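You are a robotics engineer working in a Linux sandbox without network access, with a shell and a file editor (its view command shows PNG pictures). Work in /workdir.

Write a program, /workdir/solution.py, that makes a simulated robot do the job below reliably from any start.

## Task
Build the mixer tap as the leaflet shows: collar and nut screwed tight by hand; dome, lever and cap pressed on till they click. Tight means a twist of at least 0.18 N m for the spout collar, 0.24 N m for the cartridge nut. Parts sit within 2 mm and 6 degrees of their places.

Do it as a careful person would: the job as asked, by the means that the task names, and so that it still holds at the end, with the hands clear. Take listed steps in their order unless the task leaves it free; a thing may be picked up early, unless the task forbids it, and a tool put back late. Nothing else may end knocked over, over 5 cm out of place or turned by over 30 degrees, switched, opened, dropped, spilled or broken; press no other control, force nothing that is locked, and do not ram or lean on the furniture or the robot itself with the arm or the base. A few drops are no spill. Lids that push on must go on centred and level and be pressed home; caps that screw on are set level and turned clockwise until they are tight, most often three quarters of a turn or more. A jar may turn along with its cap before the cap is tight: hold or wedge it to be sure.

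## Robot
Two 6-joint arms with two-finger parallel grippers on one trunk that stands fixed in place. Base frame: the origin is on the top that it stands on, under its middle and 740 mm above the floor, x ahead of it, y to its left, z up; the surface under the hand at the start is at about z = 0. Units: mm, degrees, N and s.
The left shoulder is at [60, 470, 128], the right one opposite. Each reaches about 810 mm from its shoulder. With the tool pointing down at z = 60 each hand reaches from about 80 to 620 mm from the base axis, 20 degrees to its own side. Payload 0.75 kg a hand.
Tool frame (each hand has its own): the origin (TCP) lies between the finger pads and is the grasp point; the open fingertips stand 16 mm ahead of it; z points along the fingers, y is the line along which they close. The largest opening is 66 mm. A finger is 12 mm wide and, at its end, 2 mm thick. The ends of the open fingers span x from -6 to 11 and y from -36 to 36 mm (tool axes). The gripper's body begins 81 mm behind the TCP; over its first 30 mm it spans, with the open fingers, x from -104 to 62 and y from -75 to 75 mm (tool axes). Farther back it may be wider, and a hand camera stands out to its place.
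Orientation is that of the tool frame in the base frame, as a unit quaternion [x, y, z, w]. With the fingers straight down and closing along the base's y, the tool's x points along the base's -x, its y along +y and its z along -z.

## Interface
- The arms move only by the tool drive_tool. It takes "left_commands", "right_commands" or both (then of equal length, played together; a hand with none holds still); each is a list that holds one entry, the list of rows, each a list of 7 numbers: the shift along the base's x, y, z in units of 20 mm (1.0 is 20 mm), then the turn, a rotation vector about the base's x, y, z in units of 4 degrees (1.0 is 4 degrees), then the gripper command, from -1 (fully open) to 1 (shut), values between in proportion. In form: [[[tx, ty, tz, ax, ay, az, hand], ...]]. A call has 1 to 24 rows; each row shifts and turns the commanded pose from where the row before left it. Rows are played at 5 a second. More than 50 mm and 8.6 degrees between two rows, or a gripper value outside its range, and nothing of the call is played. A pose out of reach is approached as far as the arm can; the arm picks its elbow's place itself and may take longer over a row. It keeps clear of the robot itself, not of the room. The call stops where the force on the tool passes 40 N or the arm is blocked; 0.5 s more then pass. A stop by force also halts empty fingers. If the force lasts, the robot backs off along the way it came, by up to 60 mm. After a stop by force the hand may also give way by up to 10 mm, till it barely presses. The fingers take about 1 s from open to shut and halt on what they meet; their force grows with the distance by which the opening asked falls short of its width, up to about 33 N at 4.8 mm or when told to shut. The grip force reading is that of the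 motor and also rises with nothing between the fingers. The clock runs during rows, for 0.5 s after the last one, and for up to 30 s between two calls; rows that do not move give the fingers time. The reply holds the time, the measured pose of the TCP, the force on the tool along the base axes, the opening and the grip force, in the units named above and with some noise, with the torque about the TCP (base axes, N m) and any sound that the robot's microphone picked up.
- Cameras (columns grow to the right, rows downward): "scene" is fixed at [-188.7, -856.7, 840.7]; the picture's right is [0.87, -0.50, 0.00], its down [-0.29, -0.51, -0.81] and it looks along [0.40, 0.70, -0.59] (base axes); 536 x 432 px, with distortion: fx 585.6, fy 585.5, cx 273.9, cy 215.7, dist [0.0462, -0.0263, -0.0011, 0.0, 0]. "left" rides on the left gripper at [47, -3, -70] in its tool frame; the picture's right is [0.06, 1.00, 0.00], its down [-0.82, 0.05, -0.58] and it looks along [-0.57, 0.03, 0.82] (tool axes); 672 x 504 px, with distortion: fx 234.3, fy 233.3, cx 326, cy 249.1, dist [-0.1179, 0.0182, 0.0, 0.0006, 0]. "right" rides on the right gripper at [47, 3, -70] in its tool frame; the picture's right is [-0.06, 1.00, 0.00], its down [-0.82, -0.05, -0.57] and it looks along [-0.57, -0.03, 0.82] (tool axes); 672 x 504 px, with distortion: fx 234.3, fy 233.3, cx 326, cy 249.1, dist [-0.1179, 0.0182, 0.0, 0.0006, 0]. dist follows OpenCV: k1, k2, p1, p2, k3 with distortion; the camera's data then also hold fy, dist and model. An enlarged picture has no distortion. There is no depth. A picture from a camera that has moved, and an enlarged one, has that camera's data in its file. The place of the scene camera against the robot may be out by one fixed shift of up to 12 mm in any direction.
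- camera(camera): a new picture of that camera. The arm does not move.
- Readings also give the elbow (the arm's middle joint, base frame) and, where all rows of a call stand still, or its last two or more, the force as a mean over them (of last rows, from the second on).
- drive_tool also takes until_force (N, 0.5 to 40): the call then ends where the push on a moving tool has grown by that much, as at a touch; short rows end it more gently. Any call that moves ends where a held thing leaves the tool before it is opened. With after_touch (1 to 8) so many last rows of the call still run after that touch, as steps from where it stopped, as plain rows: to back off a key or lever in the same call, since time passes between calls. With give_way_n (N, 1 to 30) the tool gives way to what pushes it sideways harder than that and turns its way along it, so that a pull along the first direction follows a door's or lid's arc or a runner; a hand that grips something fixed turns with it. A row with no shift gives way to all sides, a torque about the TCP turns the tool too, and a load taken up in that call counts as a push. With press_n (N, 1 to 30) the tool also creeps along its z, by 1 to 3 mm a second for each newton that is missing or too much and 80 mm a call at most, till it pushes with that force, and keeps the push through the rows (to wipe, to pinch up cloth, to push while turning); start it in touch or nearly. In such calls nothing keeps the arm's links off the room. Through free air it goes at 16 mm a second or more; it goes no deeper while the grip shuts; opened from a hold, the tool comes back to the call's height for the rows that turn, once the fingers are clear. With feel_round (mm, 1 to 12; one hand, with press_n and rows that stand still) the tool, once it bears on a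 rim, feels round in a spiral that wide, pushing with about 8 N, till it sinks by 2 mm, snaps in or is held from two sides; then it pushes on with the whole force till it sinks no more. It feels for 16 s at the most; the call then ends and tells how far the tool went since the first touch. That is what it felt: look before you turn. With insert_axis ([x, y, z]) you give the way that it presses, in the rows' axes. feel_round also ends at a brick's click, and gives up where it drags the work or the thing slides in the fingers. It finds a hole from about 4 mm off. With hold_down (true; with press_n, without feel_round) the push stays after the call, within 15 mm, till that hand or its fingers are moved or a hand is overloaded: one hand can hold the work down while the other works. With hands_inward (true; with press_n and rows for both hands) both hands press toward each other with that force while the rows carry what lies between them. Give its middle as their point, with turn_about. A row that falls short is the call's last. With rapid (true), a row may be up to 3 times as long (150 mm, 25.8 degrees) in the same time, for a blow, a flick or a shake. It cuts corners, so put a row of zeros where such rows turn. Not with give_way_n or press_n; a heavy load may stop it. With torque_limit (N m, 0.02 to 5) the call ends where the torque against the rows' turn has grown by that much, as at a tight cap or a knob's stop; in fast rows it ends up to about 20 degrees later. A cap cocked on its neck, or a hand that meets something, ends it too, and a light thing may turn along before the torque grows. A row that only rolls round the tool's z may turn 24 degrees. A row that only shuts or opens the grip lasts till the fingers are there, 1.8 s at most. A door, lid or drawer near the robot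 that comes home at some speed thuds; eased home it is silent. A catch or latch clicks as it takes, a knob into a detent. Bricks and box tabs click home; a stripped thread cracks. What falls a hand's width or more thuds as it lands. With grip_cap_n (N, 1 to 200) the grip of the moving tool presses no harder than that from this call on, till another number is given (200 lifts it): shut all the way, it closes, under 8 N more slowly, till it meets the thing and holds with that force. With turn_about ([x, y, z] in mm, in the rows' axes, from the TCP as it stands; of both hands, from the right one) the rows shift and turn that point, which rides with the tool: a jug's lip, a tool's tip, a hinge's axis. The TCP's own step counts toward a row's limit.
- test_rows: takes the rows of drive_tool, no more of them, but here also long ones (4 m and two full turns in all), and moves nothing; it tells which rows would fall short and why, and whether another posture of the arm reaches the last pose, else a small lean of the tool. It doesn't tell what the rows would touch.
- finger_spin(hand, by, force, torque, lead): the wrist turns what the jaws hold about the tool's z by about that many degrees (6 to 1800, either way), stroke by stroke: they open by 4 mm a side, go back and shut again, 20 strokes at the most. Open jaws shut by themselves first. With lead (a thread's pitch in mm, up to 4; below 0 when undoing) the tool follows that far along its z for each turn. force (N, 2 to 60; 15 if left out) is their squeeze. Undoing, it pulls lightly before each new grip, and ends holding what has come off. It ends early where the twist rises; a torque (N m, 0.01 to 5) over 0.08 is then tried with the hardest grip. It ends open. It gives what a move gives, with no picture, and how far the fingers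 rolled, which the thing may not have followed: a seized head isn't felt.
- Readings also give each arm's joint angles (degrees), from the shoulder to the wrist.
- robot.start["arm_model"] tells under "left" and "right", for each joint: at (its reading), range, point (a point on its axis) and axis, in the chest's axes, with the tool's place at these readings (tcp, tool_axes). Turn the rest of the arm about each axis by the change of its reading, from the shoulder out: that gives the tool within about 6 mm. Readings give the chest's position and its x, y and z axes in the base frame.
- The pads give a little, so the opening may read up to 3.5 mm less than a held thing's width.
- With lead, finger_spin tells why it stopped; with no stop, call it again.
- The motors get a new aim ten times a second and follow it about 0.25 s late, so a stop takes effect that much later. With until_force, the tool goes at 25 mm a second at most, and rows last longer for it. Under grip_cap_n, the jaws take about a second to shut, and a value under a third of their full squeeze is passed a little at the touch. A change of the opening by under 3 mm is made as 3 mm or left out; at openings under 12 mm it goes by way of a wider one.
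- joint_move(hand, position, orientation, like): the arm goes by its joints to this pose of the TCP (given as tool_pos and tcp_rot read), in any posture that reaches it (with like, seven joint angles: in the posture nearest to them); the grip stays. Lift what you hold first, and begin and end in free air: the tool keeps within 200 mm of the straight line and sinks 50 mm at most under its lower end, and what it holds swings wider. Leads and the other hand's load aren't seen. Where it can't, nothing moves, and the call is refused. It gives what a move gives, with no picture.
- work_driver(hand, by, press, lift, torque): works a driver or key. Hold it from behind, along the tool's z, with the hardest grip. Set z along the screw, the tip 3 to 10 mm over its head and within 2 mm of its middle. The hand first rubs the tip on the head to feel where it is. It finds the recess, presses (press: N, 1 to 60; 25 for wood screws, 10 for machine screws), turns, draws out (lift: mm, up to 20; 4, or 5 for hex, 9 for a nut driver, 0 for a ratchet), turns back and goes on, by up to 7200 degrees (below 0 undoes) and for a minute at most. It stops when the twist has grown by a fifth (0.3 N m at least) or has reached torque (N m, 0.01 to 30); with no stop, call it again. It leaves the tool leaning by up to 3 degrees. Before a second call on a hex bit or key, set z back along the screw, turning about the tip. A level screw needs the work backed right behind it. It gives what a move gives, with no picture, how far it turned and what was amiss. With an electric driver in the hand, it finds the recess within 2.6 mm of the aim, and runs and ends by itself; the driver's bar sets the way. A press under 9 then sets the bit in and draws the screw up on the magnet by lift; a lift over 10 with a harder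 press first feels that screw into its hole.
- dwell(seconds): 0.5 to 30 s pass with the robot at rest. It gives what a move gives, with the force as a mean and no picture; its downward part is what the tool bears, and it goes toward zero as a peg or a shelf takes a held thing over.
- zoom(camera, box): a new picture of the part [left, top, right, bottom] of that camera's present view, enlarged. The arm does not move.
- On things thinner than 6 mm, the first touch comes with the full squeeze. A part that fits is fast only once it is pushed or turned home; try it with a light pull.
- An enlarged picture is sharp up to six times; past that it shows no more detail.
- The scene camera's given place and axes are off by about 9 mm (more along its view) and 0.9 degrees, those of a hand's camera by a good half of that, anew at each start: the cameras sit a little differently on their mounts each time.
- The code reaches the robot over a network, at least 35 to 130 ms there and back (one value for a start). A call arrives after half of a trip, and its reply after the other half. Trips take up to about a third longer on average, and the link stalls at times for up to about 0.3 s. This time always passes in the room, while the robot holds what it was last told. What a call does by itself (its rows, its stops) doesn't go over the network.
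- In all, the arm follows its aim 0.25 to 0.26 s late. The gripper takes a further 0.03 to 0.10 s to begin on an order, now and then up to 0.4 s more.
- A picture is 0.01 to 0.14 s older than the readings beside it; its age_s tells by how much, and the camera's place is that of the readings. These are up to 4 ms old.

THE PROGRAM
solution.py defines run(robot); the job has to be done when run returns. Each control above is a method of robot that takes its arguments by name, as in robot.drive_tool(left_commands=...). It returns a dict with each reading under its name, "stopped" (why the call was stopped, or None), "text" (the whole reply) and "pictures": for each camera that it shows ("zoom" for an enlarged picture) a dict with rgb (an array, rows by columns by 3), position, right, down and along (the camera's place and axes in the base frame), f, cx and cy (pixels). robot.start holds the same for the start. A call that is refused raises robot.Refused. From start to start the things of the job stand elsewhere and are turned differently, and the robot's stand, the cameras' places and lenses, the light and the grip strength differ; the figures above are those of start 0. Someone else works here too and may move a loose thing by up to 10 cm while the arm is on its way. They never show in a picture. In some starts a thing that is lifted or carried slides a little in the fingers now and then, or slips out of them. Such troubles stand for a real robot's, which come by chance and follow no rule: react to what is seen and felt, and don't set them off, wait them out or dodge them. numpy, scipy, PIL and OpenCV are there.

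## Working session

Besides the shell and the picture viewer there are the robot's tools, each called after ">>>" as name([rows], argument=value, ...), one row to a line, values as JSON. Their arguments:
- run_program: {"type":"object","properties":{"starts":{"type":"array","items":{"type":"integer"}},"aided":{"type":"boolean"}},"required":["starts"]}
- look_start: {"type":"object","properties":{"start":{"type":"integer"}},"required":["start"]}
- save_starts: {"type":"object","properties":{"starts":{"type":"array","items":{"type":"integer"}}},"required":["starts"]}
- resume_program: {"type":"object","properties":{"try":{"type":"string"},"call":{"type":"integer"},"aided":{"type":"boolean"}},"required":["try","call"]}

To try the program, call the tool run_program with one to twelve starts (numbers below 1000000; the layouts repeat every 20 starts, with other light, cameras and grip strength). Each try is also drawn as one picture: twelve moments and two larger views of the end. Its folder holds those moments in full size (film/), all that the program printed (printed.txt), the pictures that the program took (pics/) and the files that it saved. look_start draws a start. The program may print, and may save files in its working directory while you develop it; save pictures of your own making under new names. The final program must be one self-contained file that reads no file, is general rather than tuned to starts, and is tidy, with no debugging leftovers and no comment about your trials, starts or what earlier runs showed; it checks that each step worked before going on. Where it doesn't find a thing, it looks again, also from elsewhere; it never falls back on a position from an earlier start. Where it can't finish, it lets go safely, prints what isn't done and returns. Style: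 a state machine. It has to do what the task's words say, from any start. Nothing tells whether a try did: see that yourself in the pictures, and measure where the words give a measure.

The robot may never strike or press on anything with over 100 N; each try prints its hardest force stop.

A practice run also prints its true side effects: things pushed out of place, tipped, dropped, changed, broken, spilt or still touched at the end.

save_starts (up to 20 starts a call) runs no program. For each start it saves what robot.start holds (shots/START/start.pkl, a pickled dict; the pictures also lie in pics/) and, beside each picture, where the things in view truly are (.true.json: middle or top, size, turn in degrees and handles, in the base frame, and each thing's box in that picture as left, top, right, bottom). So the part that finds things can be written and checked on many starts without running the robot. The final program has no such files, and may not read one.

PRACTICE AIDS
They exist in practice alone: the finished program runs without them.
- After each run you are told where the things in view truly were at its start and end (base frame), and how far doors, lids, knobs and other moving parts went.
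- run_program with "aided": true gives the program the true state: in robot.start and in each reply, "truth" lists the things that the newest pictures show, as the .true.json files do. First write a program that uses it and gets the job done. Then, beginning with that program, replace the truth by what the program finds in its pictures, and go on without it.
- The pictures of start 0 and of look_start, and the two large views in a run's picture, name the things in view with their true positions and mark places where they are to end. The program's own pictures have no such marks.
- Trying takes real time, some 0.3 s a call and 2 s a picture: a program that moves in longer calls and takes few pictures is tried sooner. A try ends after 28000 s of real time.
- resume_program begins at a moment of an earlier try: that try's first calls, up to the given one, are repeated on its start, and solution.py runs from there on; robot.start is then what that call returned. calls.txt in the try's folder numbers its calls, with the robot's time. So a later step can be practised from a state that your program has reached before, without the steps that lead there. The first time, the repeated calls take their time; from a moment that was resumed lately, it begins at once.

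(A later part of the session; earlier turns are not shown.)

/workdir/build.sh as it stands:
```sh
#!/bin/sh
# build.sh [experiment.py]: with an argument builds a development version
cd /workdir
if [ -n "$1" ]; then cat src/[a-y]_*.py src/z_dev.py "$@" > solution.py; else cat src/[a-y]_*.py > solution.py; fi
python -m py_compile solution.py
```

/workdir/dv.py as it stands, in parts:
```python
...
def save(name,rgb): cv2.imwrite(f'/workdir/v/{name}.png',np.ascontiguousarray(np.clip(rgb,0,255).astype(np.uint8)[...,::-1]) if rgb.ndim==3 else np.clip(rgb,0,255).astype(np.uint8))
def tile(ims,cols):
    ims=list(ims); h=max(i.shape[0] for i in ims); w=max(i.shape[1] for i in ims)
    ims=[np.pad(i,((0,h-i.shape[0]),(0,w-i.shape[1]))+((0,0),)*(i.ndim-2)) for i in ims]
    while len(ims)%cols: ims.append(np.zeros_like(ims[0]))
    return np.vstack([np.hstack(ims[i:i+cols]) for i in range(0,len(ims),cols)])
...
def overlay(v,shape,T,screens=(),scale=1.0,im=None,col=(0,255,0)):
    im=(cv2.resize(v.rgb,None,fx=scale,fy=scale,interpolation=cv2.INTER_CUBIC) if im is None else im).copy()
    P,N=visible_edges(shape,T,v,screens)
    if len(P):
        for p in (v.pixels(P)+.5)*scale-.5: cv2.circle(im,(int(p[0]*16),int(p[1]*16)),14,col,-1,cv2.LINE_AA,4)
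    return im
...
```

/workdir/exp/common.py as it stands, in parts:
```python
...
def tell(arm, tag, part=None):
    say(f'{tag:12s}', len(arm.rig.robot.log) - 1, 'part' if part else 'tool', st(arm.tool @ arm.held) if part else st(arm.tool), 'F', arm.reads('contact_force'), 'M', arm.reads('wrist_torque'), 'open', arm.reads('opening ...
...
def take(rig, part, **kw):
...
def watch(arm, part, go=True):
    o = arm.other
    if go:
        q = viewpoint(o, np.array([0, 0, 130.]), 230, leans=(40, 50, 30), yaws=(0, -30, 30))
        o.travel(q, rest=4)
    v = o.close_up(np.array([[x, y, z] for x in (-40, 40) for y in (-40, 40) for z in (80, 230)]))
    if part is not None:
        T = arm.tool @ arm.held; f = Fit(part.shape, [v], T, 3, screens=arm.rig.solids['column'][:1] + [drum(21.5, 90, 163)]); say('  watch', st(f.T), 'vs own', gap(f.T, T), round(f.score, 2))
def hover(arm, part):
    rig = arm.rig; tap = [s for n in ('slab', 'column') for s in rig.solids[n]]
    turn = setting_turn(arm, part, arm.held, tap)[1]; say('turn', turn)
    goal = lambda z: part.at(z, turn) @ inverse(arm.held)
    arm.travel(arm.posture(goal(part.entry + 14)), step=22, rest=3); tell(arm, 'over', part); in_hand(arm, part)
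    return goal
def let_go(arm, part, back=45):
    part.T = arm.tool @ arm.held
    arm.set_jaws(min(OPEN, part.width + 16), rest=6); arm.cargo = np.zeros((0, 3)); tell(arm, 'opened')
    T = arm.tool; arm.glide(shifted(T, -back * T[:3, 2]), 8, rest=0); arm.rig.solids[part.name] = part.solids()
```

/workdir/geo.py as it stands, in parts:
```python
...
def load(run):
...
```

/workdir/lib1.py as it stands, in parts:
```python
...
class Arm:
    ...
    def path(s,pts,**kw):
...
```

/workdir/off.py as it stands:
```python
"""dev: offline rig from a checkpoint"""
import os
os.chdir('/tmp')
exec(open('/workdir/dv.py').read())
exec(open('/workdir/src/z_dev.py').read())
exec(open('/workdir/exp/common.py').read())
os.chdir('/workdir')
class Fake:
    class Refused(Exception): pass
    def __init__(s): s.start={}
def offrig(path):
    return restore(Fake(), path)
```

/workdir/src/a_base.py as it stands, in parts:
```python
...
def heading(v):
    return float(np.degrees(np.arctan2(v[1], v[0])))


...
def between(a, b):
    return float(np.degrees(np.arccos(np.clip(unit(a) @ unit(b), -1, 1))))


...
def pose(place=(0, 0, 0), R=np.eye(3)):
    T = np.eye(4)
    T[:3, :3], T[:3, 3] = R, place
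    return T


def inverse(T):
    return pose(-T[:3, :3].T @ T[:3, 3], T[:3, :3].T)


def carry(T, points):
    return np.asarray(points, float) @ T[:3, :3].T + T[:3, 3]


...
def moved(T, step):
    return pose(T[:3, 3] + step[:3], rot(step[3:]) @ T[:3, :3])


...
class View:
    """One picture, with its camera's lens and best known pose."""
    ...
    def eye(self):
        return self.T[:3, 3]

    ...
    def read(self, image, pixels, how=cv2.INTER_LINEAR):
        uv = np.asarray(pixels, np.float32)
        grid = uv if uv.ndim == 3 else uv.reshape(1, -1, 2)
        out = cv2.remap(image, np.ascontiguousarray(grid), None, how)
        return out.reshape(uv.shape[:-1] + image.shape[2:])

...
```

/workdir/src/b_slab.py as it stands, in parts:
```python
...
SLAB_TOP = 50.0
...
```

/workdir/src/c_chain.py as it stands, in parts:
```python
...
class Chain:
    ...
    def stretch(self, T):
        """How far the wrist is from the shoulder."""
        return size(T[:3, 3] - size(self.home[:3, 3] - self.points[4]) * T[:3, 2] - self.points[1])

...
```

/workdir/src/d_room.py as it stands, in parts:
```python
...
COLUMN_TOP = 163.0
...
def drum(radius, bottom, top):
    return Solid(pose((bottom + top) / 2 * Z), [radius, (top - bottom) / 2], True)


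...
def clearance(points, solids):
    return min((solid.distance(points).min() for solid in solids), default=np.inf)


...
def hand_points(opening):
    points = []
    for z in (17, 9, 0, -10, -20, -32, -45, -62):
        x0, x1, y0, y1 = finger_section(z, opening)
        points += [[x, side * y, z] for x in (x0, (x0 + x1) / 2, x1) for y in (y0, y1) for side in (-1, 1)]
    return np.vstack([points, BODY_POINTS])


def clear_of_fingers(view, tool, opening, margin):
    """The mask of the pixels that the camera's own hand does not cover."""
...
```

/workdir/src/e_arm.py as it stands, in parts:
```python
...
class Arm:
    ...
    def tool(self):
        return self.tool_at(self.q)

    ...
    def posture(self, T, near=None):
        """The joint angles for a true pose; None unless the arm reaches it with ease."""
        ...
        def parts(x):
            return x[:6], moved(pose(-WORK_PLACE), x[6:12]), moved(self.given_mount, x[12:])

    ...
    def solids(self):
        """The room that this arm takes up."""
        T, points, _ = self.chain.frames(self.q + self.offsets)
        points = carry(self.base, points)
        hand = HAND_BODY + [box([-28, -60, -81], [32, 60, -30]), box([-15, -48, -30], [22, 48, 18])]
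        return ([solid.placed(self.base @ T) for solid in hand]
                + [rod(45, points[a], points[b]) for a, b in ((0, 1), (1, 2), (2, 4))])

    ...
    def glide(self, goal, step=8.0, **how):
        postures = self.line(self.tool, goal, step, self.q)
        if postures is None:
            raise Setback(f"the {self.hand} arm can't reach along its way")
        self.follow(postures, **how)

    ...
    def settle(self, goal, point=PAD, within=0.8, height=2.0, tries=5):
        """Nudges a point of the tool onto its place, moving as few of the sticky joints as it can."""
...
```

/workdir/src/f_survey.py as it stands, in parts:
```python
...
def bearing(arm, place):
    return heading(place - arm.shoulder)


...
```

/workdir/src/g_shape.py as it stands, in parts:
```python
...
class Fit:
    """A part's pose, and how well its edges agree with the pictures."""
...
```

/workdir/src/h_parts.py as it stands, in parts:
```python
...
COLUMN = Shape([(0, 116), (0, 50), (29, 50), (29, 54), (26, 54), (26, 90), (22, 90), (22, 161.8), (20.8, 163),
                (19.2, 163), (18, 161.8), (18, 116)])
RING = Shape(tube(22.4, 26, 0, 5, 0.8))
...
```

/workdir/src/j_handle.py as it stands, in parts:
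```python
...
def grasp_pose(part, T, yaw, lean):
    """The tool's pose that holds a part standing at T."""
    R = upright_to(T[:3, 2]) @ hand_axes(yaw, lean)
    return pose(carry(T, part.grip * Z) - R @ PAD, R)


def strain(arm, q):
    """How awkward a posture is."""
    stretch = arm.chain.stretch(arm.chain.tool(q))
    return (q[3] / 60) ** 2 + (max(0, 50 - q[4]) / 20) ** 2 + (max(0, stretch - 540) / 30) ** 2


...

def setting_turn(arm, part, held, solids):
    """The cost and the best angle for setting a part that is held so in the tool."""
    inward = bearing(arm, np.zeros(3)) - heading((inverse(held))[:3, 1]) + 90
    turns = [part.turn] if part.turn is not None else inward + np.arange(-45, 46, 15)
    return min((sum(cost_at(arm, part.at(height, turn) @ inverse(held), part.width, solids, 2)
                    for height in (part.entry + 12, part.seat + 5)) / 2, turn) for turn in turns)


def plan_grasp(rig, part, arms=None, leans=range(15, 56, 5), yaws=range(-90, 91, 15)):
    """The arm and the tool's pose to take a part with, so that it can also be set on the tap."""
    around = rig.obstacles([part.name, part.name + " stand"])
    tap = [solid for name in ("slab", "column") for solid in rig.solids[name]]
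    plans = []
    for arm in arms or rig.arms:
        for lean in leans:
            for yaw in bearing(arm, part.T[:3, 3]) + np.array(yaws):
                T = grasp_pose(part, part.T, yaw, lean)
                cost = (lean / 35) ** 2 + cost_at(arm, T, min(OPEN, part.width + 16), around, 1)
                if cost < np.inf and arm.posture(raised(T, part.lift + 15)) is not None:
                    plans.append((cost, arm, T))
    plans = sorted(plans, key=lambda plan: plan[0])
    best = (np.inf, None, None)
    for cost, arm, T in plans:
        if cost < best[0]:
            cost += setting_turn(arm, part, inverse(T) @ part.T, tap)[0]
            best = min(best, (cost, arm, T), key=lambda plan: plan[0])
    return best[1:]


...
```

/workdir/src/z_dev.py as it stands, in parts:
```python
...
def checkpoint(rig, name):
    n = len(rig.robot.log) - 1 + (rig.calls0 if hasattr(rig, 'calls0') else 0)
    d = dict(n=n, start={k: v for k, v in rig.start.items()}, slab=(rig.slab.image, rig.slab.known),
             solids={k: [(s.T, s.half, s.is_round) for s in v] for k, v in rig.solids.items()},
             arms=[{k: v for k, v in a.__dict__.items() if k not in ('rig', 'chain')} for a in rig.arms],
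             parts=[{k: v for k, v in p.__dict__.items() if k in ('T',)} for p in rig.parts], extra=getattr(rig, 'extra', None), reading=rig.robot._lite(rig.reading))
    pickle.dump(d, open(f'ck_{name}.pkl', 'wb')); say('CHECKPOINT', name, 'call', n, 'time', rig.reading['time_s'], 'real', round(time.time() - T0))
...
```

```bash
cd /workdir; cat > t11.py <<'EOF'
exec(open('/workdir/off.py').read())
rig=offrig('runs/010_start0/ck_survey.pkl')
part=rig.parts[0]
tap = [solid for name in ("slab", "column") for solid in rig.solids[name]]
for arm in rig.arms:
 for z in (95,175,215):
  print(arm.hand, z)
  for lean in range(15,76,10):
    row=[]
    for dy in np.arange(-60,61,15):
        T = grasp_pose(part, pose(z*Z), bearing(arm,np.zeros(3))+dy, lean)
        q=arm.posture(T)
        row.append('%4.0f %4.1f %s'%(arm.chain.stretch(inverse(arm.base)@T), clearance(carry(T, hand_points(52)), tap), '  - ' if q is None else '%4.1f'%strain(arm,q)))
    print(lean,' | '.join(row))
EOF
python t11.py
```

```text
left 95
15  576  1.4  1.5 |  565  1.4  0.8 |  557  1.4  0.4 |  552  1.4  0.2 |  550  1.4  0.1 |  552  1.4  0.2 |  557  1.4  0.4 |  565  1.4  0.8 |  576  1.4  1.5
25  559  0.8  0.6 |  540  0.8  0.1 |  526  0.8  0.1 |  516  0.8  0.0 |  513  0.8  0.0 |  516  0.8  0.0 |  526  0.8  0.1 |  540  0.8  0.1 |  559  0.8  0.6
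35  543  0.4  0.4 |  517  0.4  0.3 |  495  0.4  0.3 |  481  0.4  0.5 |  477  0.4  0.7 |  481  0.4  0.5 |  495  0.4  0.3 |  517  0.4  0.3 |  543  0.4  0.4
45  530  0.3  0.6 |  495  0.3  0.7 |  467  0.3  1.1 |  449  0.3  2.2 |  443  0.3   -  |  449  0.3  2.2 |  467  0.3  1.1 |  495  0.3  0.6 |  530  0.3  0.6
55  518  0.4  1.0 |  477  0.4  1.2 |  443  0.4  2.1 |  420  0.4   -  |  412  0.4   -  |  420  0.4   -  |  443  0.4  2.1 |  477  0.4  1.2 |  518  0.4  1.0
65  509  0.7  1.4 |  463  0.7  1.9 |  424  0.7  3.0 |  397  0.7   -  |  388  0.7   -  |  397  0.7   -  |  424  0.7  3.0 |  463  0.7  1.8 |  509  0.7  1.4
75  504  1.2  1.9 |  454  1.2  2.5 |  411  1.2  3.6 |  381  1.2   -  |  371  1.2   -  |  381  1.2   -  |  411  1.2  3.6 |  454  1.2  2.5 |  504  1.2  1.8
left 175
15  605  9.1   -  |  595  9.1   -  |  587  9.1   -  |  582  9.1  2.0 |  580  9.1  1.8 |  582  9.1  2.0 |  587  9.1   -  |  595  9.1   -  |  605  9.1   - 
25  587  8.6   -  |  569  8.6  1.1 |  555  8.6  0.4 |  546  8.6  0.1 |  543  8.6  0.0 |  546  8.6  0.1 |  555  8.6  0.3 |  569  8.6  1.1 |  587  8.6   - 
35  570  8.2  1.3 |  544  8.2  0.3 |  524  8.2  0.2 |  511  8.2  0.1 |  506  8.2  0.0 |  511  8.2  0.0 |  524  8.2  0.2 |  544  8.2  0.3 |  570  8.2  1.3
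45  553  8.1  0.8 |  520  8.1  0.5 |  494  8.1  0.4 |  477  8.1  0.8 |  470  8.1  1.0 |  477  8.1  0.7 |  494  8.1  0.4 |  520  8.1  0.5 |  553  8.1  0.7
55  538  8.2  0.9 |  499  8.2  0.9 |  466  8.2  1.2 |  445  8.2  2.5 |  437  8.2   -  |  445  8.2  2.5 |  466  8.2  1.2 |  499  8.2  0.9 |  538  8.2  0.9
65  525  8.5  1.3 |  480  8.5  1.5 |  442  8.5  2.2 |  417  8.5  4.7 |  408  8.5   -  |  417  8.5  4.7 |  442  8.5  2.2 |  480  8.5  1.5 |  525  8.5  1.2
75  514  8.8  1.8 |  465  8.8  2.2 |  423  8.8  3.0 |  395  8.8   -  |  385  8.8   -  |  395  8.8   -  |  423  8.8  3.0 |  465  8.8  2.1 |  514  8.8  1.7
left 215
15  623 48.5   -  |  613 48.5   -  |  605 48.5   -  |  600 48.5   -  |  598 48.5   -  |  600 48.5   -  |  605 48.5   -  |  613 48.5   -  |  623 48.5   - 
25  605 47.9   -  |  587 47.9   -  |  574 47.9  1.4 |  565 47.9  0.8 |  562 47.9  0.6 |  565 47.9  0.7 |  574 47.9  1.4 |  587 47.9   -  |  605 47.9   - 
35  586 47.6   -  |  562 47.6  0.8 |  542 47.6  0.2 |  530 47.6  0.1 |  525 47.6  0.0 |  530 47.6  0.0 |  542 47.6  0.1 |  562 47.6  0.8 |  586 47.6   - 
45  569 47.4  1.5 |  537 47.4  0.5 |  511 47.4  0.3 |  495 47.4  0.3 |  489 47.4  0.4 |  495 47.4  0.3 |  511 47.4  0.3 |  537 47.4  0.4 |  569 47.4  1.5
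55  552 47.5  1.0 |  514 47.5  0.8 |  482 47.5  0.8 |  461 47.5  1.6 |  454 47.5  2.2 |  461 47.5  1.6 |  482 47.5  0.8 |  514 47.5  0.8 |  552 47.5  1.0
65  537 47.8  1.2 |  493 47.8  1.4 |  456 47.8  1.7 |  432 47.8  3.7 |  423 47.8   -  |  432 47.8  3.7 |  456 47.8  1.7 |  493 47.8  1.3 |  537 47.8  1.2
75  524 47.6  1.7 |  476 47.6  2.0 |  435 47.6  2.7 |  407 47.6   -  |  397 47.6   -  |  407 47.6   -  |  435 47.6  2.6 |  476 47.6  1.9 |  524 47.6  1.6
right 95
15  557  1.4  0.3 |  546  1.4  0.1 |  538  1.4  0.0 |  533  1.4  0.0 |  531  1.4  0.0 |  533  1.4  0.0 |  538  1.4  0.0 |  546  1.4  0.1 |  557  1.4  0.4
25  540  0.8  0.1 |  522  0.8  0.1 |  507  0.8  0.1 |  497  0.8  0.0 |  494  0.8  0.0 |  497  0.8  0.0 |  507  0.8  0.1 |  522  0.8  0.2 |  540  0.8  0.2
35  524  0.4  0.3 |  498  0.4  0.3 |  476  0.4  0.2 |  462  0.4  0.5 |  458  0.4  0.7 |  462  0.4  0.5 |  476  0.4  0.3 |  498  0.4  0.4 |  524  0.4  0.4
45  511  0.3  0.6 |  476  0.3  0.6 |  448  0.3  1.0 |  430  0.3  2.0 |  423  0.3   -  |  430  0.3  2.1 |  448  0.3  1.1 |  476  0.3  0.8 |  511  0.3  0.7
55  499  0.4  0.9 |  458  0.4  1.1 |  424  0.4  1.9 |  401  0.4  4.3 |  393  0.4   -  |  401  0.4  4.5 |  424  0.4  2.2 |  458  0.4  1.4 |  499  0.4  1.1
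65  490  0.7  1.3 |  444  0.7  1.8 |  404  0.7  2.7 |  377  0.7   -  |  368  0.7   -  |  377  0.7   -  |  404  0.7  3.1 |  444  0.7  2.0 |  490  0.7  1.6
75  485  1.2  1.7 |  434  1.2  2.4 |  391  1.2  3.5 |  361  1.2   -  |  350  1.2   -  |  361  1.2   -  |  391  1.2   -  |  434  1.2  2.7 |  485  1.2  2.0
right 175
15  587  9.1   -  |  577  9.1  1.5 |  569  9.1  0.9 |  564  9.1  0.6 |  562  9.1  0.5 |  564  9.1  0.6 |  569  9.1  1.0 |  577  9.1  1.6 |  587  9.1   - 
25  570  8.6  1.1 |  552  8.6  0.2 |  538  8.6  0.0 |  529  8.6  0.0 |  526  8.6  0.0 |  529  8.6  0.0 |  538  8.6  0.1 |  552  8.6  0.3 |  570  8.6  1.1
35  552  8.2  0.4 |  527  8.2  0.2 |  507  8.2  0.1 |  494  8.2  0.0 |  489  8.2  0.0 |  494  8.2  0.1 |  507  8.2  0.2 |  527  8.2  0.3 |  552  8.2  0.5
45  535  8.1  0.5 |  503  8.1  0.5 |  476  8.1  0.4 |  459  8.1  0.6 |  453  8.1  0.9 |  459  8.1  0.7 |  476  8.1  0.5 |  503  8.1  0.6 |  535  8.1  0.6
55  520  8.2  0.8 |  481  8.2  0.9 |  448  8.2  1.0 |  427  8.2  2.2 |  419  8.2   -  |  427  8.2  2.4 |  448  8.2  1.2 |  481  8.2  1.1 |  520  8.2  1.0
65  507  8.5  1.2 |  462  8.5  1.4 |  424  8.5  1.9 |  398  8.5  4.3 |  389  8.5   -  |  398  8.5  4.6 |  424  8.5  2.2 |  462  8.5  1.7 |  507  8.5  1.4
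75  496  8.8  1.6 |  447  8.8  2.0 |  405  8.8  2.8 |  376  8.8   -  |  365  8.8   -  |  376  8.8   -  |  405  8.8  3.2 |  447  8.8  2.3 |  496  8.8  1.9
right 215
15  606 48.5   -  |  596 48.5   -  |  588 48.5   -  |  583 48.5  2.1 |  582 48.5  1.9 |  583 48.5  2.1 |  588 48.5   -  |  596 48.5   -  |  606 48.5   - 
25  588 47.9   -  |  571 47.9  1.1 |  557 47.9  0.3 |  549 47.9  0.1 |  546 47.9  0.0 |  549 47.9  0.1 |  557 47.9  0.4 |  571 47.9  1.2 |  588 47.9   - 
35  570 47.6  1.2 |  545 47.6  0.2 |  526 47.6  0.1 |  513 47.6  0.0 |  509 47.6  0.0 |  513 47.6  0.1 |  526 47.6  0.2 |  545 47.6  0.3 |  570 47.6  1.3
45  552 47.4  0.6 |  520 47.4  0.4 |  495 47.4  0.3 |  478 47.4  0.2 |  472 47.4  0.3 |  478 47.4  0.3 |  495 47.4  0.4 |  520 47.4  0.5 |  552 47.4  0.8
55  535 47.5  0.8 |  497 47.5  0.8 |  465 47.5  0.7 |  445 47.5  1.4 |  437 47.5  2.0 |  445 47.5  1.5 |  465 47.5  0.9 |  497 47.5  0.9 |  535 47.5  0.9
65  519 47.8  1.1 |  476 47.8  1.2 |  439 47.8  1.5 |  414 47.8  3.3 |  406 47.8   -  |  414 47.8  3.6 |  439 47.8  1.8 |  476 47.8  1.5 |  519 47.8  1.4
75  506 47.6  1.5 |  458 47.6  1.9 |  417 47.6  2.4 |  389 47.6  4.9 |  379 47.6   -  |  389 47.6   -  |  417 47.6  2.8 |  458 47.6  2.1 |  506 47.6  1.8
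```

```bash
cd /workdir; python - <<'EOF'
s=open('src/j_handle.py').read()
s=s.replace('''def setting_turn(arm, part, held, solids):
    """The cost and the best angle for setting a part that is held so in the tool."""
''','''def setting_turn(arm, part, held):
    """The cost and the best angle for setting a part that is held so in the tool."""
    solids = arm.rig.solids["slab"] + [drum(min(18, part.width / 2 - 6), SLAB_TOP, COLUMN_TOP)]
''')
s=s.replace('''    tap = [solid for name in ("slab", "column") for solid in rig.solids[name]]
''','').replace("inverse(T) @ part.T, tap)[0]","inverse(T) @ part.T)[0]")
open('src/j_handle.py','w').write(s)
s=open('exp/common.py').read()
s=s.replace("rig = arm.rig; tap = [s for n in ('slab', 'column') for s in rig.solids[n]]","rig = arm.rig").replace("arm.held, tap)[1]","arm.held)[1]")
open('exp/common.py','w').write(s)
EOF
cat > exp/e2.py <<'EOF'
RESUME='/workdir/runs/010_start0/ck_survey.pkl'
def main(rig):
    part = rig.parts[0]; arm = take(rig, part); goal = hover(arm, part); watch(arm, part); checkpoint(rig, 'ring_over')
    arm.glide(goal(part.entry + 4), 3); ok = arm.settle(goal(part.entry + 4), arm.held[:3, 3], 0.7); tell(arm, f'hover {ok}', part)
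    for z in (158, 150, 125, 98):
        arm.glide(goal(z), 2.5, learn=False); tell(arm, f'down {z}', part)
        if z in (158, 98): watch(arm, part, False)
    let_go(arm, part); watch(arm, None, False); checkpoint(rig, 'ring1')
EOF
./build.sh exp/common.py exp/e2.py; cat > t11.py <<'EOF'
exec(open('/workdir/off.py').read())
rig=offrig('runs/010_start0/ck_survey.pkl')
for part in rig.parts:
    t=time.time(); arm,T=plan_grasp(rig,part)
    print(part.name, arm and (arm.hand, round(heading(T[:3, 1]) - 90), round(between(T[:3, 2], -Z)), setting_turn(arm,part,inverse(T)@part.T)), round(time.time() - t, 1))
EOF
python t11.py; head -5 runs/010_start0/calls.txt; tail -3 runs/010_start0/calls.txt
```

```text
lower slide ring ('left', 56, 25, (np.float64(0.00890864115621536), np.float64(-113.50015884818401))) 2.1
spout ('left', -66, 26, (np.float64(0.22079253455950845), 0)) 1.2
upper slide ring ('left', 62, 25, (np.float64(0.0089007179916291), np.float64(-119.83643521948133))) 2.0
collar ('left', 39, 25, (np.float64(0.02800353760432053), np.float64(-96.40970822283646))) 1.9
cartridge ('right', -261, 40, (np.float64(0.8368506301836884), -90)) 1.7
nut ('right', -51, 25, (np.float64(0.07652028327806255), np.float64(106.41169346842025))) 3.5
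dome ('right', -59, 20, (np.float64(0.16697597172089843), np.float64(114.16059012379287))) 2.2
lever ('right', 69, 26, (np.float64(0.11231291104855501), 0)) 1.6
cap ('right', -54, 25, (np.float64(0.1298910766137011), np.float64(108.7522507885524))) 2.6
1 0.9 s joint_move
2 1.7 s joint_move
3 4.4 s drive_tool
4 9.2 s drive_tool
5 9.3 s camera
30 71.7 s camera
31 77.0 s drive_tool
32 77.0 s camera
```

>>> resume_program(try="010_start0", call=32, aided=true)

```text
start 0: the program ran to its end; ended at 155 s after 31 calls; force stops 0; side effects: none; picture: runs/011_start0/film.png
truly, at the start (base frame, mm): slide ring middle [470.0, 255.0, 27.0], turned 180.0 degrees; tap spout middle [416.0, 155.0, 52.0], turned -90.0 degrees; slide ring middle [380.0, 255.0, 27.0], turned 180.0 degrees; tap cartridge middle [479.0, -133.0, 54.0], turned 5.0 degrees; spout collar middle [261.0, 224.0, 19.0], turned 115.0 degrees; cartridge nut middle [420.0, -175.0, 23.0], turned -90.0 degrees; dome cover middle [488.0, -208.0, 22.0], turned -101.0 degrees; tap lever middle [447.0, -275.0, 32.0], turned -90.0 degrees; lever cap middle [330.0, -265.0, 26.0], turned -90.0 degrees; tap body middle [370.0, -15.0, 87.0], turned -90.0 degrees; tap parts board middle [370.0, -15.0, 31.0], turned -90.0 degrees; mixer tap leaflet middle [672.0, -90.0, 133.0], turned -93.0 degrees
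truly, at the end (base frame, mm): slide ring middle [470.0, 255.0, 27.0], turned 180.0 degrees; tap spout middle [416.0, 155.0, 52.0], turned -90.0 degrees; slide ring middle [371.0, -15.0, 93.0], turned 67.0 degrees; tap cartridge middle [479.0, -133.0, 54.0], turned 5.0 degrees; spout collar middle [261.0, 224.0, 19.0], turned 115.0 degrees; cartridge nut middle [420.0, -175.0, 23.0], turned -90.0 degrees; dome cover middle [488.0, -208.0, 22.0], turned -101.0 degrees; tap lever middle [447.0, -275.0, 32.0], turned -90.0 degrees; lever cap middle [330.0, -265.0, 26.0], turned -90.0 degrees; tap body middle [370.0, -15.0, 87.0], turned -90.0 degrees; tap parts board middle [370.0, -15.0, 31.0], turned -90.0 degrees; mixer tap leaflet middle [672.0, -90.0, 133.0], turned -93.0 degrees
```

```bash
cd /workdir; cat runs/011_start0/log.txt; ls runs/011_start0/pics
```

```text
plan lower slide ring left 55.7158710897331 25.00009459171612 2.4
examine lower slide ring [ 0.06  0.01  0.37 -0.18 -0.49 -0.  ] 0.57 284
  miss [-1.75 -0.3  -1.77  0.07  0.18 -0.12]
  miss [-0.62 -0.11 -0.75  0.07  0.09  0.06] True
closed       11 part [ 10.06 270.01  24.87  -0.18  -0.49  -0.  ] F [1.3 0.3 4.5] M [-0.07  0.06  0.  ] open 50.2 33.1
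lifted       12 part [ 10.81 270.5   45.78  -0.36  -0.93  -0.33] F [-0.3 -0.2 -2.6] M [-0.07 -0.1  -0.02] open 50.2 32.8
in hand lower slide ring [-1.34 -1.24  2.38  0.97 -0.98 -0.47] 0.46 234
turn -113.22169014796131
over         16 part [  -1.89   -2.27  176.48   -0.66   -0.21 -113.46] F [ 3.9 -6.1  2.3] M [ 0.09  0.06 -0.01] open 50.2 33.5
in hand lower slide ring [ 1.4  -1.26  1.31  2.88  5.71 -0.97] 0.39 241
  watch [  -0.99   -2.97  177.89    4.8     8.08 -113.85] vs own [ 2.82 -0.79  2.63  5.08 -5.51 -0.72] 0.34
CHECKPOINT ring_over call 51 time 127.7 real 220
hover True   22 part [   0.11    0.02  167.35   -0.51   -0.25 -113.22] F [ 3.3 -5.8  1. ] M [0.11 0.07 0.02] open 50.2 32.6
down 158     23 part [  -0.89   -1.37  160.8    -0.68   -0.64 -113.17] F [-0.1 -1.1  1.3] M [ 0.07  0.09 -0.02] open 50.2 32.7
  watch [   0.43   -3.29  162.5     3.37   -1.43 -113.19] vs own [ 1.32 -1.92  1.7   1.33 -3.23 -0.03] 0.31
down 150     25 part [  -1.17   -2.73  153.05   -0.52   -0.79 -113.23] F [-0.6  1.3 -0.1] M [-0.08  0.02  0.02] open 50.2 33.3
down 125     26 part [  -0.34   -1.87  128.68   -0.31   -0.81 -113.08] F [-1.3  0.2  1.2] M [0.07 0.02 0.03] open 50.2 32.7
down 98      27 part [  -0.57   -1.47  101.63   -0.44   -0.89 -113.17] F [ 0.1 -1.5  1.6] M [0.05 0.12 0.02] open 50.2 32.8
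  watch [  -1.3    -3.58  101.16    2.64   -4.66 -113.08] vs own [-0.73 -2.11 -0.47 -1.23 -3.93  0.06] 0.36
opened       29 tool [ -2.64   4.2  118.43  73.48 131.81 -15.3 ] F [-1.2  1.6 -0.3] M [-0.12 -0.03  0.03] open 65.9 0.1
CHECKPOINT ring1 call 63 time 154.5 real 296
real 296 cpu 8 {'drive_tool': 171, 'n_drive_tool': 24, 'zoom': 9, 'n_zoom': 7}
043_right.json
043_right.png
047_zoom.json
047_zoom.png
060_zoom.json
060_zoom.png
066_zoom.json
066_zoom.png
068_zoom.json
068_zoom.png
074_zoom.json
074_zoom.png
080_zoom.json
080_zoom.png
083_zoom.json
083_zoom.png
```

View /workdir/runs/011_start0/film.png

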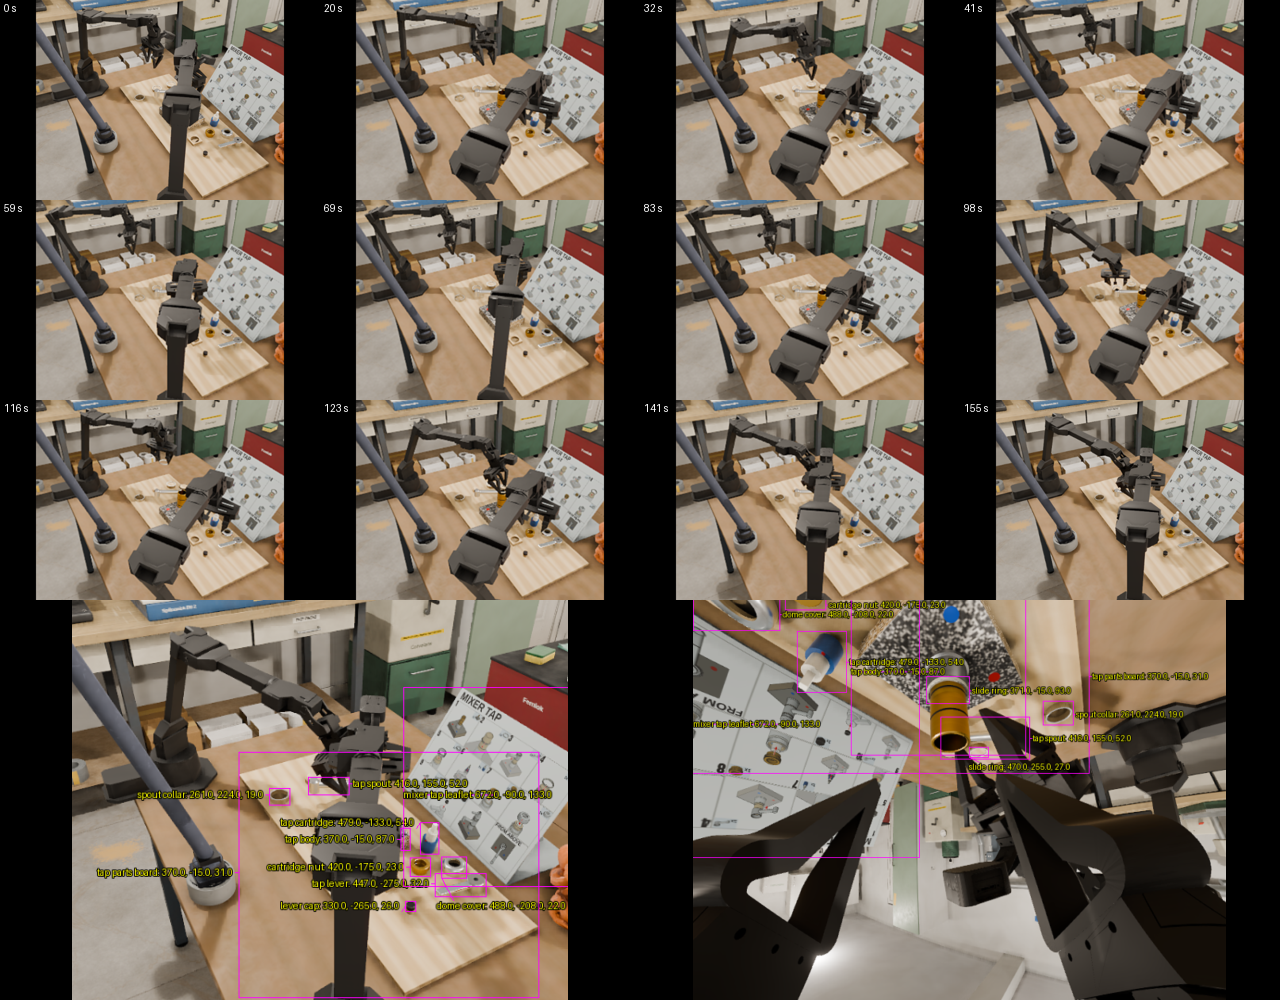

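```bash
cd /workdir; python mont.py v/m.png 3 560 0 runs/011_start0/pics/*zoom.png; cat mont.py
```

```text
import sys,cv2,numpy as np,glob
# usage: mont.py out cols width flip files...
out,cols,w,flip=sys.argv[1],int(sys.argv[2]),int(sys.argv[3]),int(sys.argv[4])
ims=[]
for f in sys.argv[5:]:
    i=cv2.imread(f)
    if flip: i=i[::-1,::-1]
    i=cv2.resize(i,(w,w*3//4),interpolation=cv2.INTER_AREA if i.shape[1]>w else cv2.INTER_CUBIC).copy()
    cv2.putText(i,f.split('/')[-1][:-4],(4,14),0,0.45,(0,0,255),1)
    ims.append(i)
while len(ims)%cols: ims.append(np.zeros_like(ims[0]))
cv2.imwrite(out,np.vstack([np.hstack(ims[i:i+cols]) for i in range(0,len(ims),cols)]))
```

View /workdir/v/m.png

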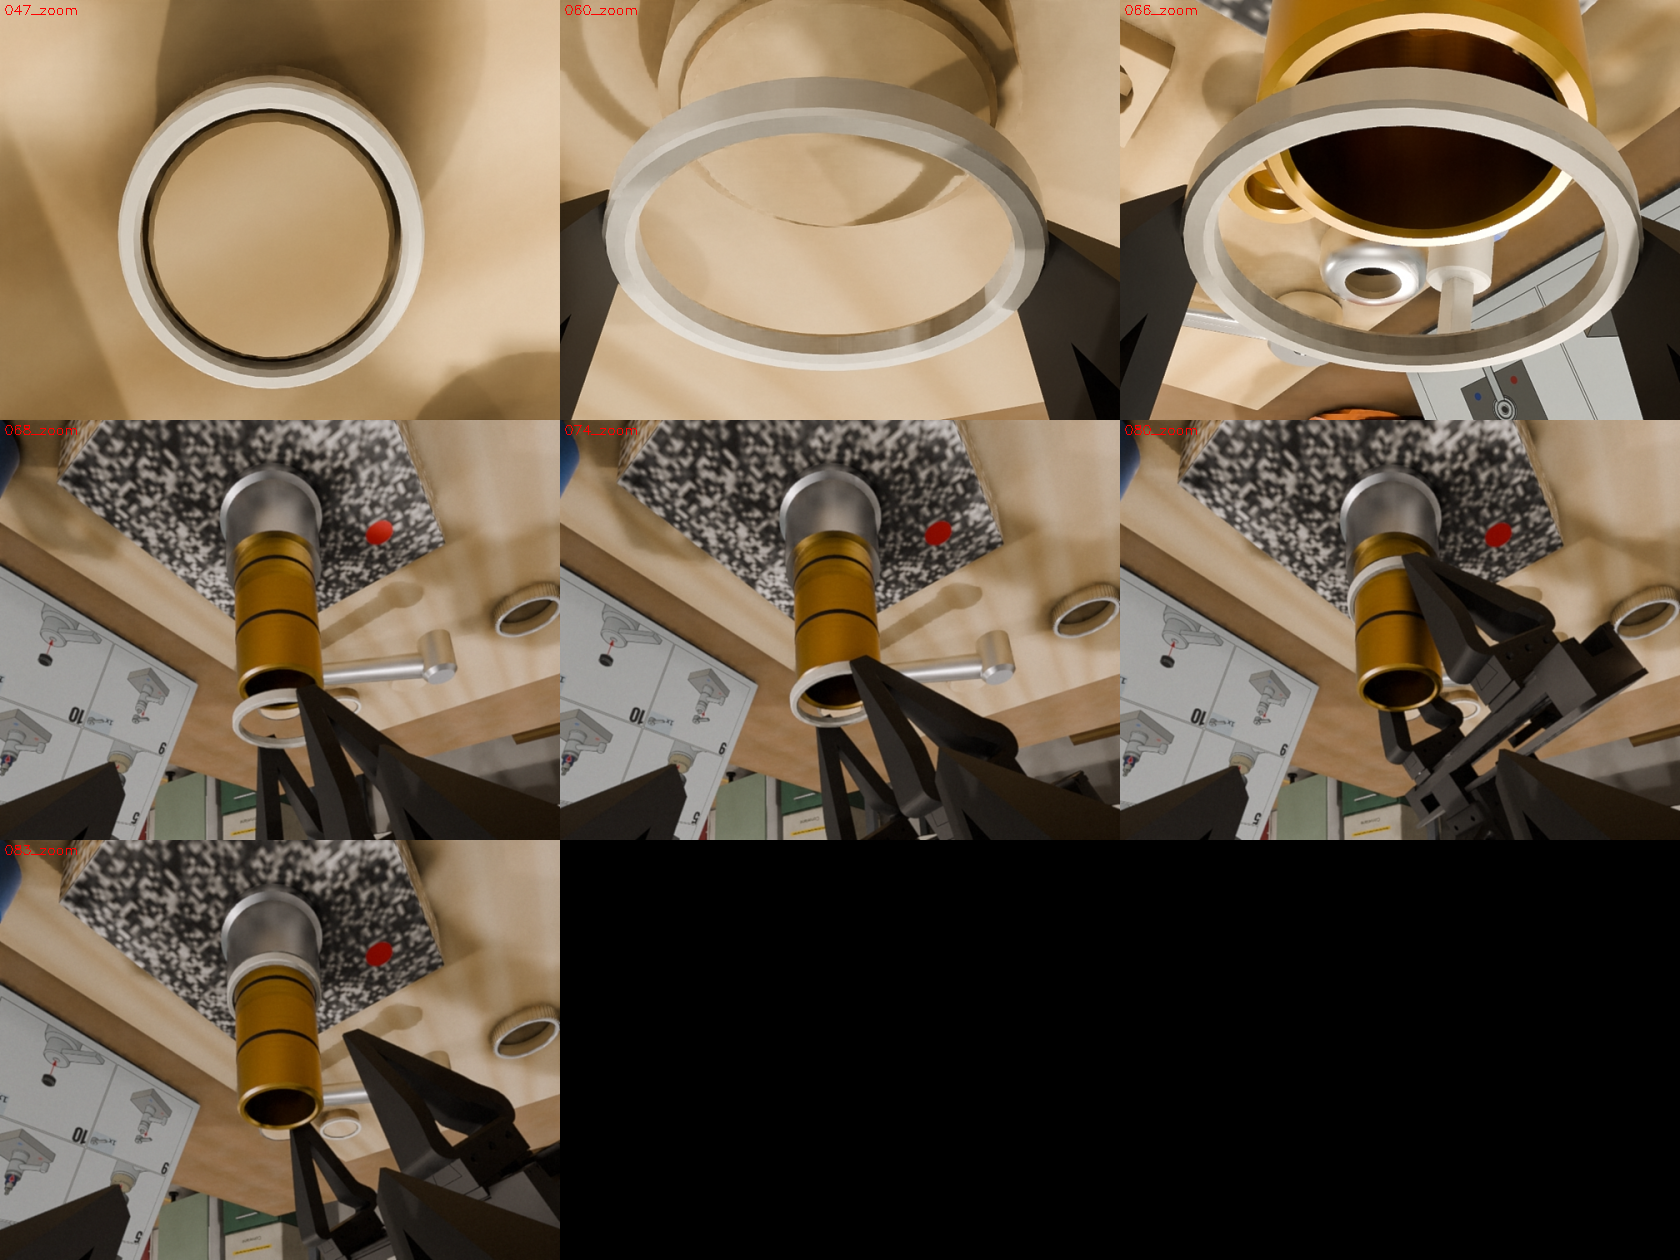

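```bash
cd /workdir; cat > t12.py <<'EOF'
exec(open('/workdir/dv.py').read())
def loadviews(run):
    d=glob.glob(f'/workdir/runs/{run}*')[0]
    log=pickle.load(open(d+'/log.pkl','rb')); S=pickle.load(open(d+'/state.pkl','rb'))
    files=sorted(f for f in glob.glob(d+'/pics/*.png'))
    pics=[(i,k,p) for i,(n,kw,r) in enumerate(log) for k,p in r['pictures'].items()]
    out={}
    for kind in ('left','right','scene','zoom'):
        fs=[f for f in files if f.endswith(f'_{kind}.png')]; ps=[x for x in pics if x[1]==kind]
        for f,(i,k,p) in zip(fs[::-1],ps[::-1]):
            s=S['views'].get(i)
            if not s: continue
            p=dict(p); p['rgb']=cv2.imread(f)[:,:,::-1].copy(); v=View(p,s['T']); v.tool=s['tool']; v.q=s['q']; v.hand=s['hand']; v.i=i; v.opening=s['opening']
            v.free=clear_of_fingers(v,s['tool'],s['opening'],1.0); v.n=int(os.path.basename(f)[:3]); out[v.n]=v
    return log,dict(sorted(out.items())),S
log,V,S=loadviews('011')
print(V.keys())
ck=pickle.load(open('runs/011_start0/ck_ring_over.pkl','rb')); held=ck['arms'][0]['held']
ims=[]
for n in (60,66):
    v=V[n]
    for k,d in enumerate(([0,0,0,0,0,0],[1,1,1,3,-3,0],[-1,-1,1,-3,3,0],[1,-1,-1,0,5,0])):
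        f=Fit(RING,[v],moved(v.tool@held,np.array(d,float)),3); h=inverse(v.tool)@f.T
        print(n,h[:3,3],h[:3,2],round(f.score,3))
        if k==0: ims.append(overlay(v,RING,f.T,scale=1.4))
save('m',tile(ims,2))
for n,v in V.items():
    f=Fit(COLUMN,[v],np.eye(4),2,(3,3,3,.1,.1,.1)); print(n,v.hand,f.T[:3,3],round(f.score,2),f.count)
EOF
python t12.py
```

```text
dict_keys([47, 60, 66, 68, 74, 80, 83])
60 [ 3.93 -0.62 15.24] [-0.42 -0.01 -0.91] 0.595
60 [ 3.96 -0.62 15.18] [-0.42 -0.01 -0.91] 0.591
60 [ 2.75  0.25 16.61] [-0.42  0.03 -0.91] 0.444
60 [ 4.01 -0.64 15.09] [-0.42 -0.01 -0.91] 0.594
66 [ 5.11 -2.19 17.24] [-0.52  0.09 -0.85] 0.378
66 [ 5.43 -2.28 16.82] [-0.52  0.07 -0.85] 0.394
66 [ 4.99 -2.27 17.2 ] [-0.52  0.1  -0.85] 0.379
66 [ 4.84 -2.03 17.75] [-0.51  0.09 -0.85] 0.382
47 left [0. 0. 0.] 0.0 0
60 left [0. 0. 0.] 0.0 0
66 left [-0.26 -0.24 -0.56] 0.57 204
68 right [ 0.3   0.73 -0.11] 0.47 422
74 right [ 0.36  0.37 -0.36] 0.44 423
80 right [ 0.58  0.65 -0.36] 0.49 423
83 right [ 0.82  0.98 -0.42] 0.51 422
```

View /workdir/v/m.png

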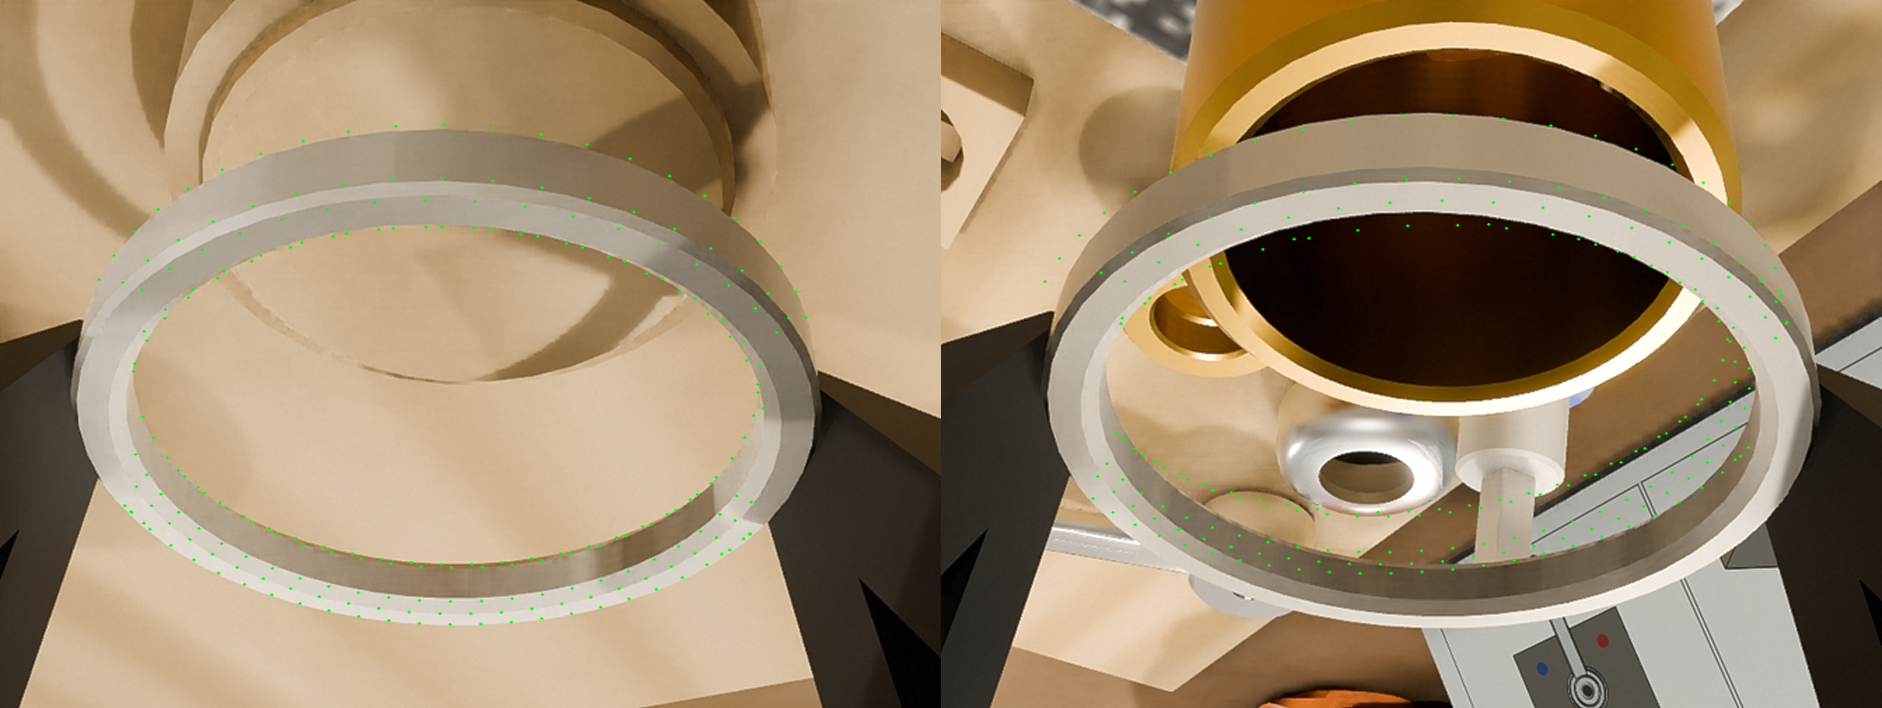

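```bash
cd /workdir; for d in runs/005* runs/008* runs/011*; do echo $d $(ls -l --time-style=full-iso $d/pics | awk 'NR==2{print $7} END{print $7}') $(stat -c %y $d/log.pkl) $(stat -c %y $d/solution.py) $(tail -1 $d/calls.txt); done; nproc
```

```text
runs/005_start0 00:00:00.000000000 00:00:00.000000000 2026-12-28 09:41:29.374846560 +0000 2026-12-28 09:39:04.196518806 +0000 98 70.2 s camera
runs/005_start1 00:00:00.000000000 00:00:00.000000000 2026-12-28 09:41:37.806846850 +0000 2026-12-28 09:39:04.679061687 +0000 98 75.7 s camera
runs/005_start3 00:00:00.000000000 00:00:00.000000000 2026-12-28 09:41:46.462847149 +0000 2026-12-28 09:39:05.171896852 +0000 98 80.4 s camera
runs/008_start1 00:00:00.000000000 00:00:00.000000000 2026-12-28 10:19:20.134924820 +0000 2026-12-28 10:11:16.025176340 +0000 250 326.1 s drive_tool
runs/008_start5 00:00:00.000000000 00:00:00.000000000 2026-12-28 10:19:37.706925426 +0000 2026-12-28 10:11:15.930837567 +0000 255 343.4 s drive_tool
runs/011_start0 00:00:00.000000000 00:00:00.000000000 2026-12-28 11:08:40.658415890 +0000 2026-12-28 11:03:42.399016573 +0000 63 154.6 s zoom
2
```

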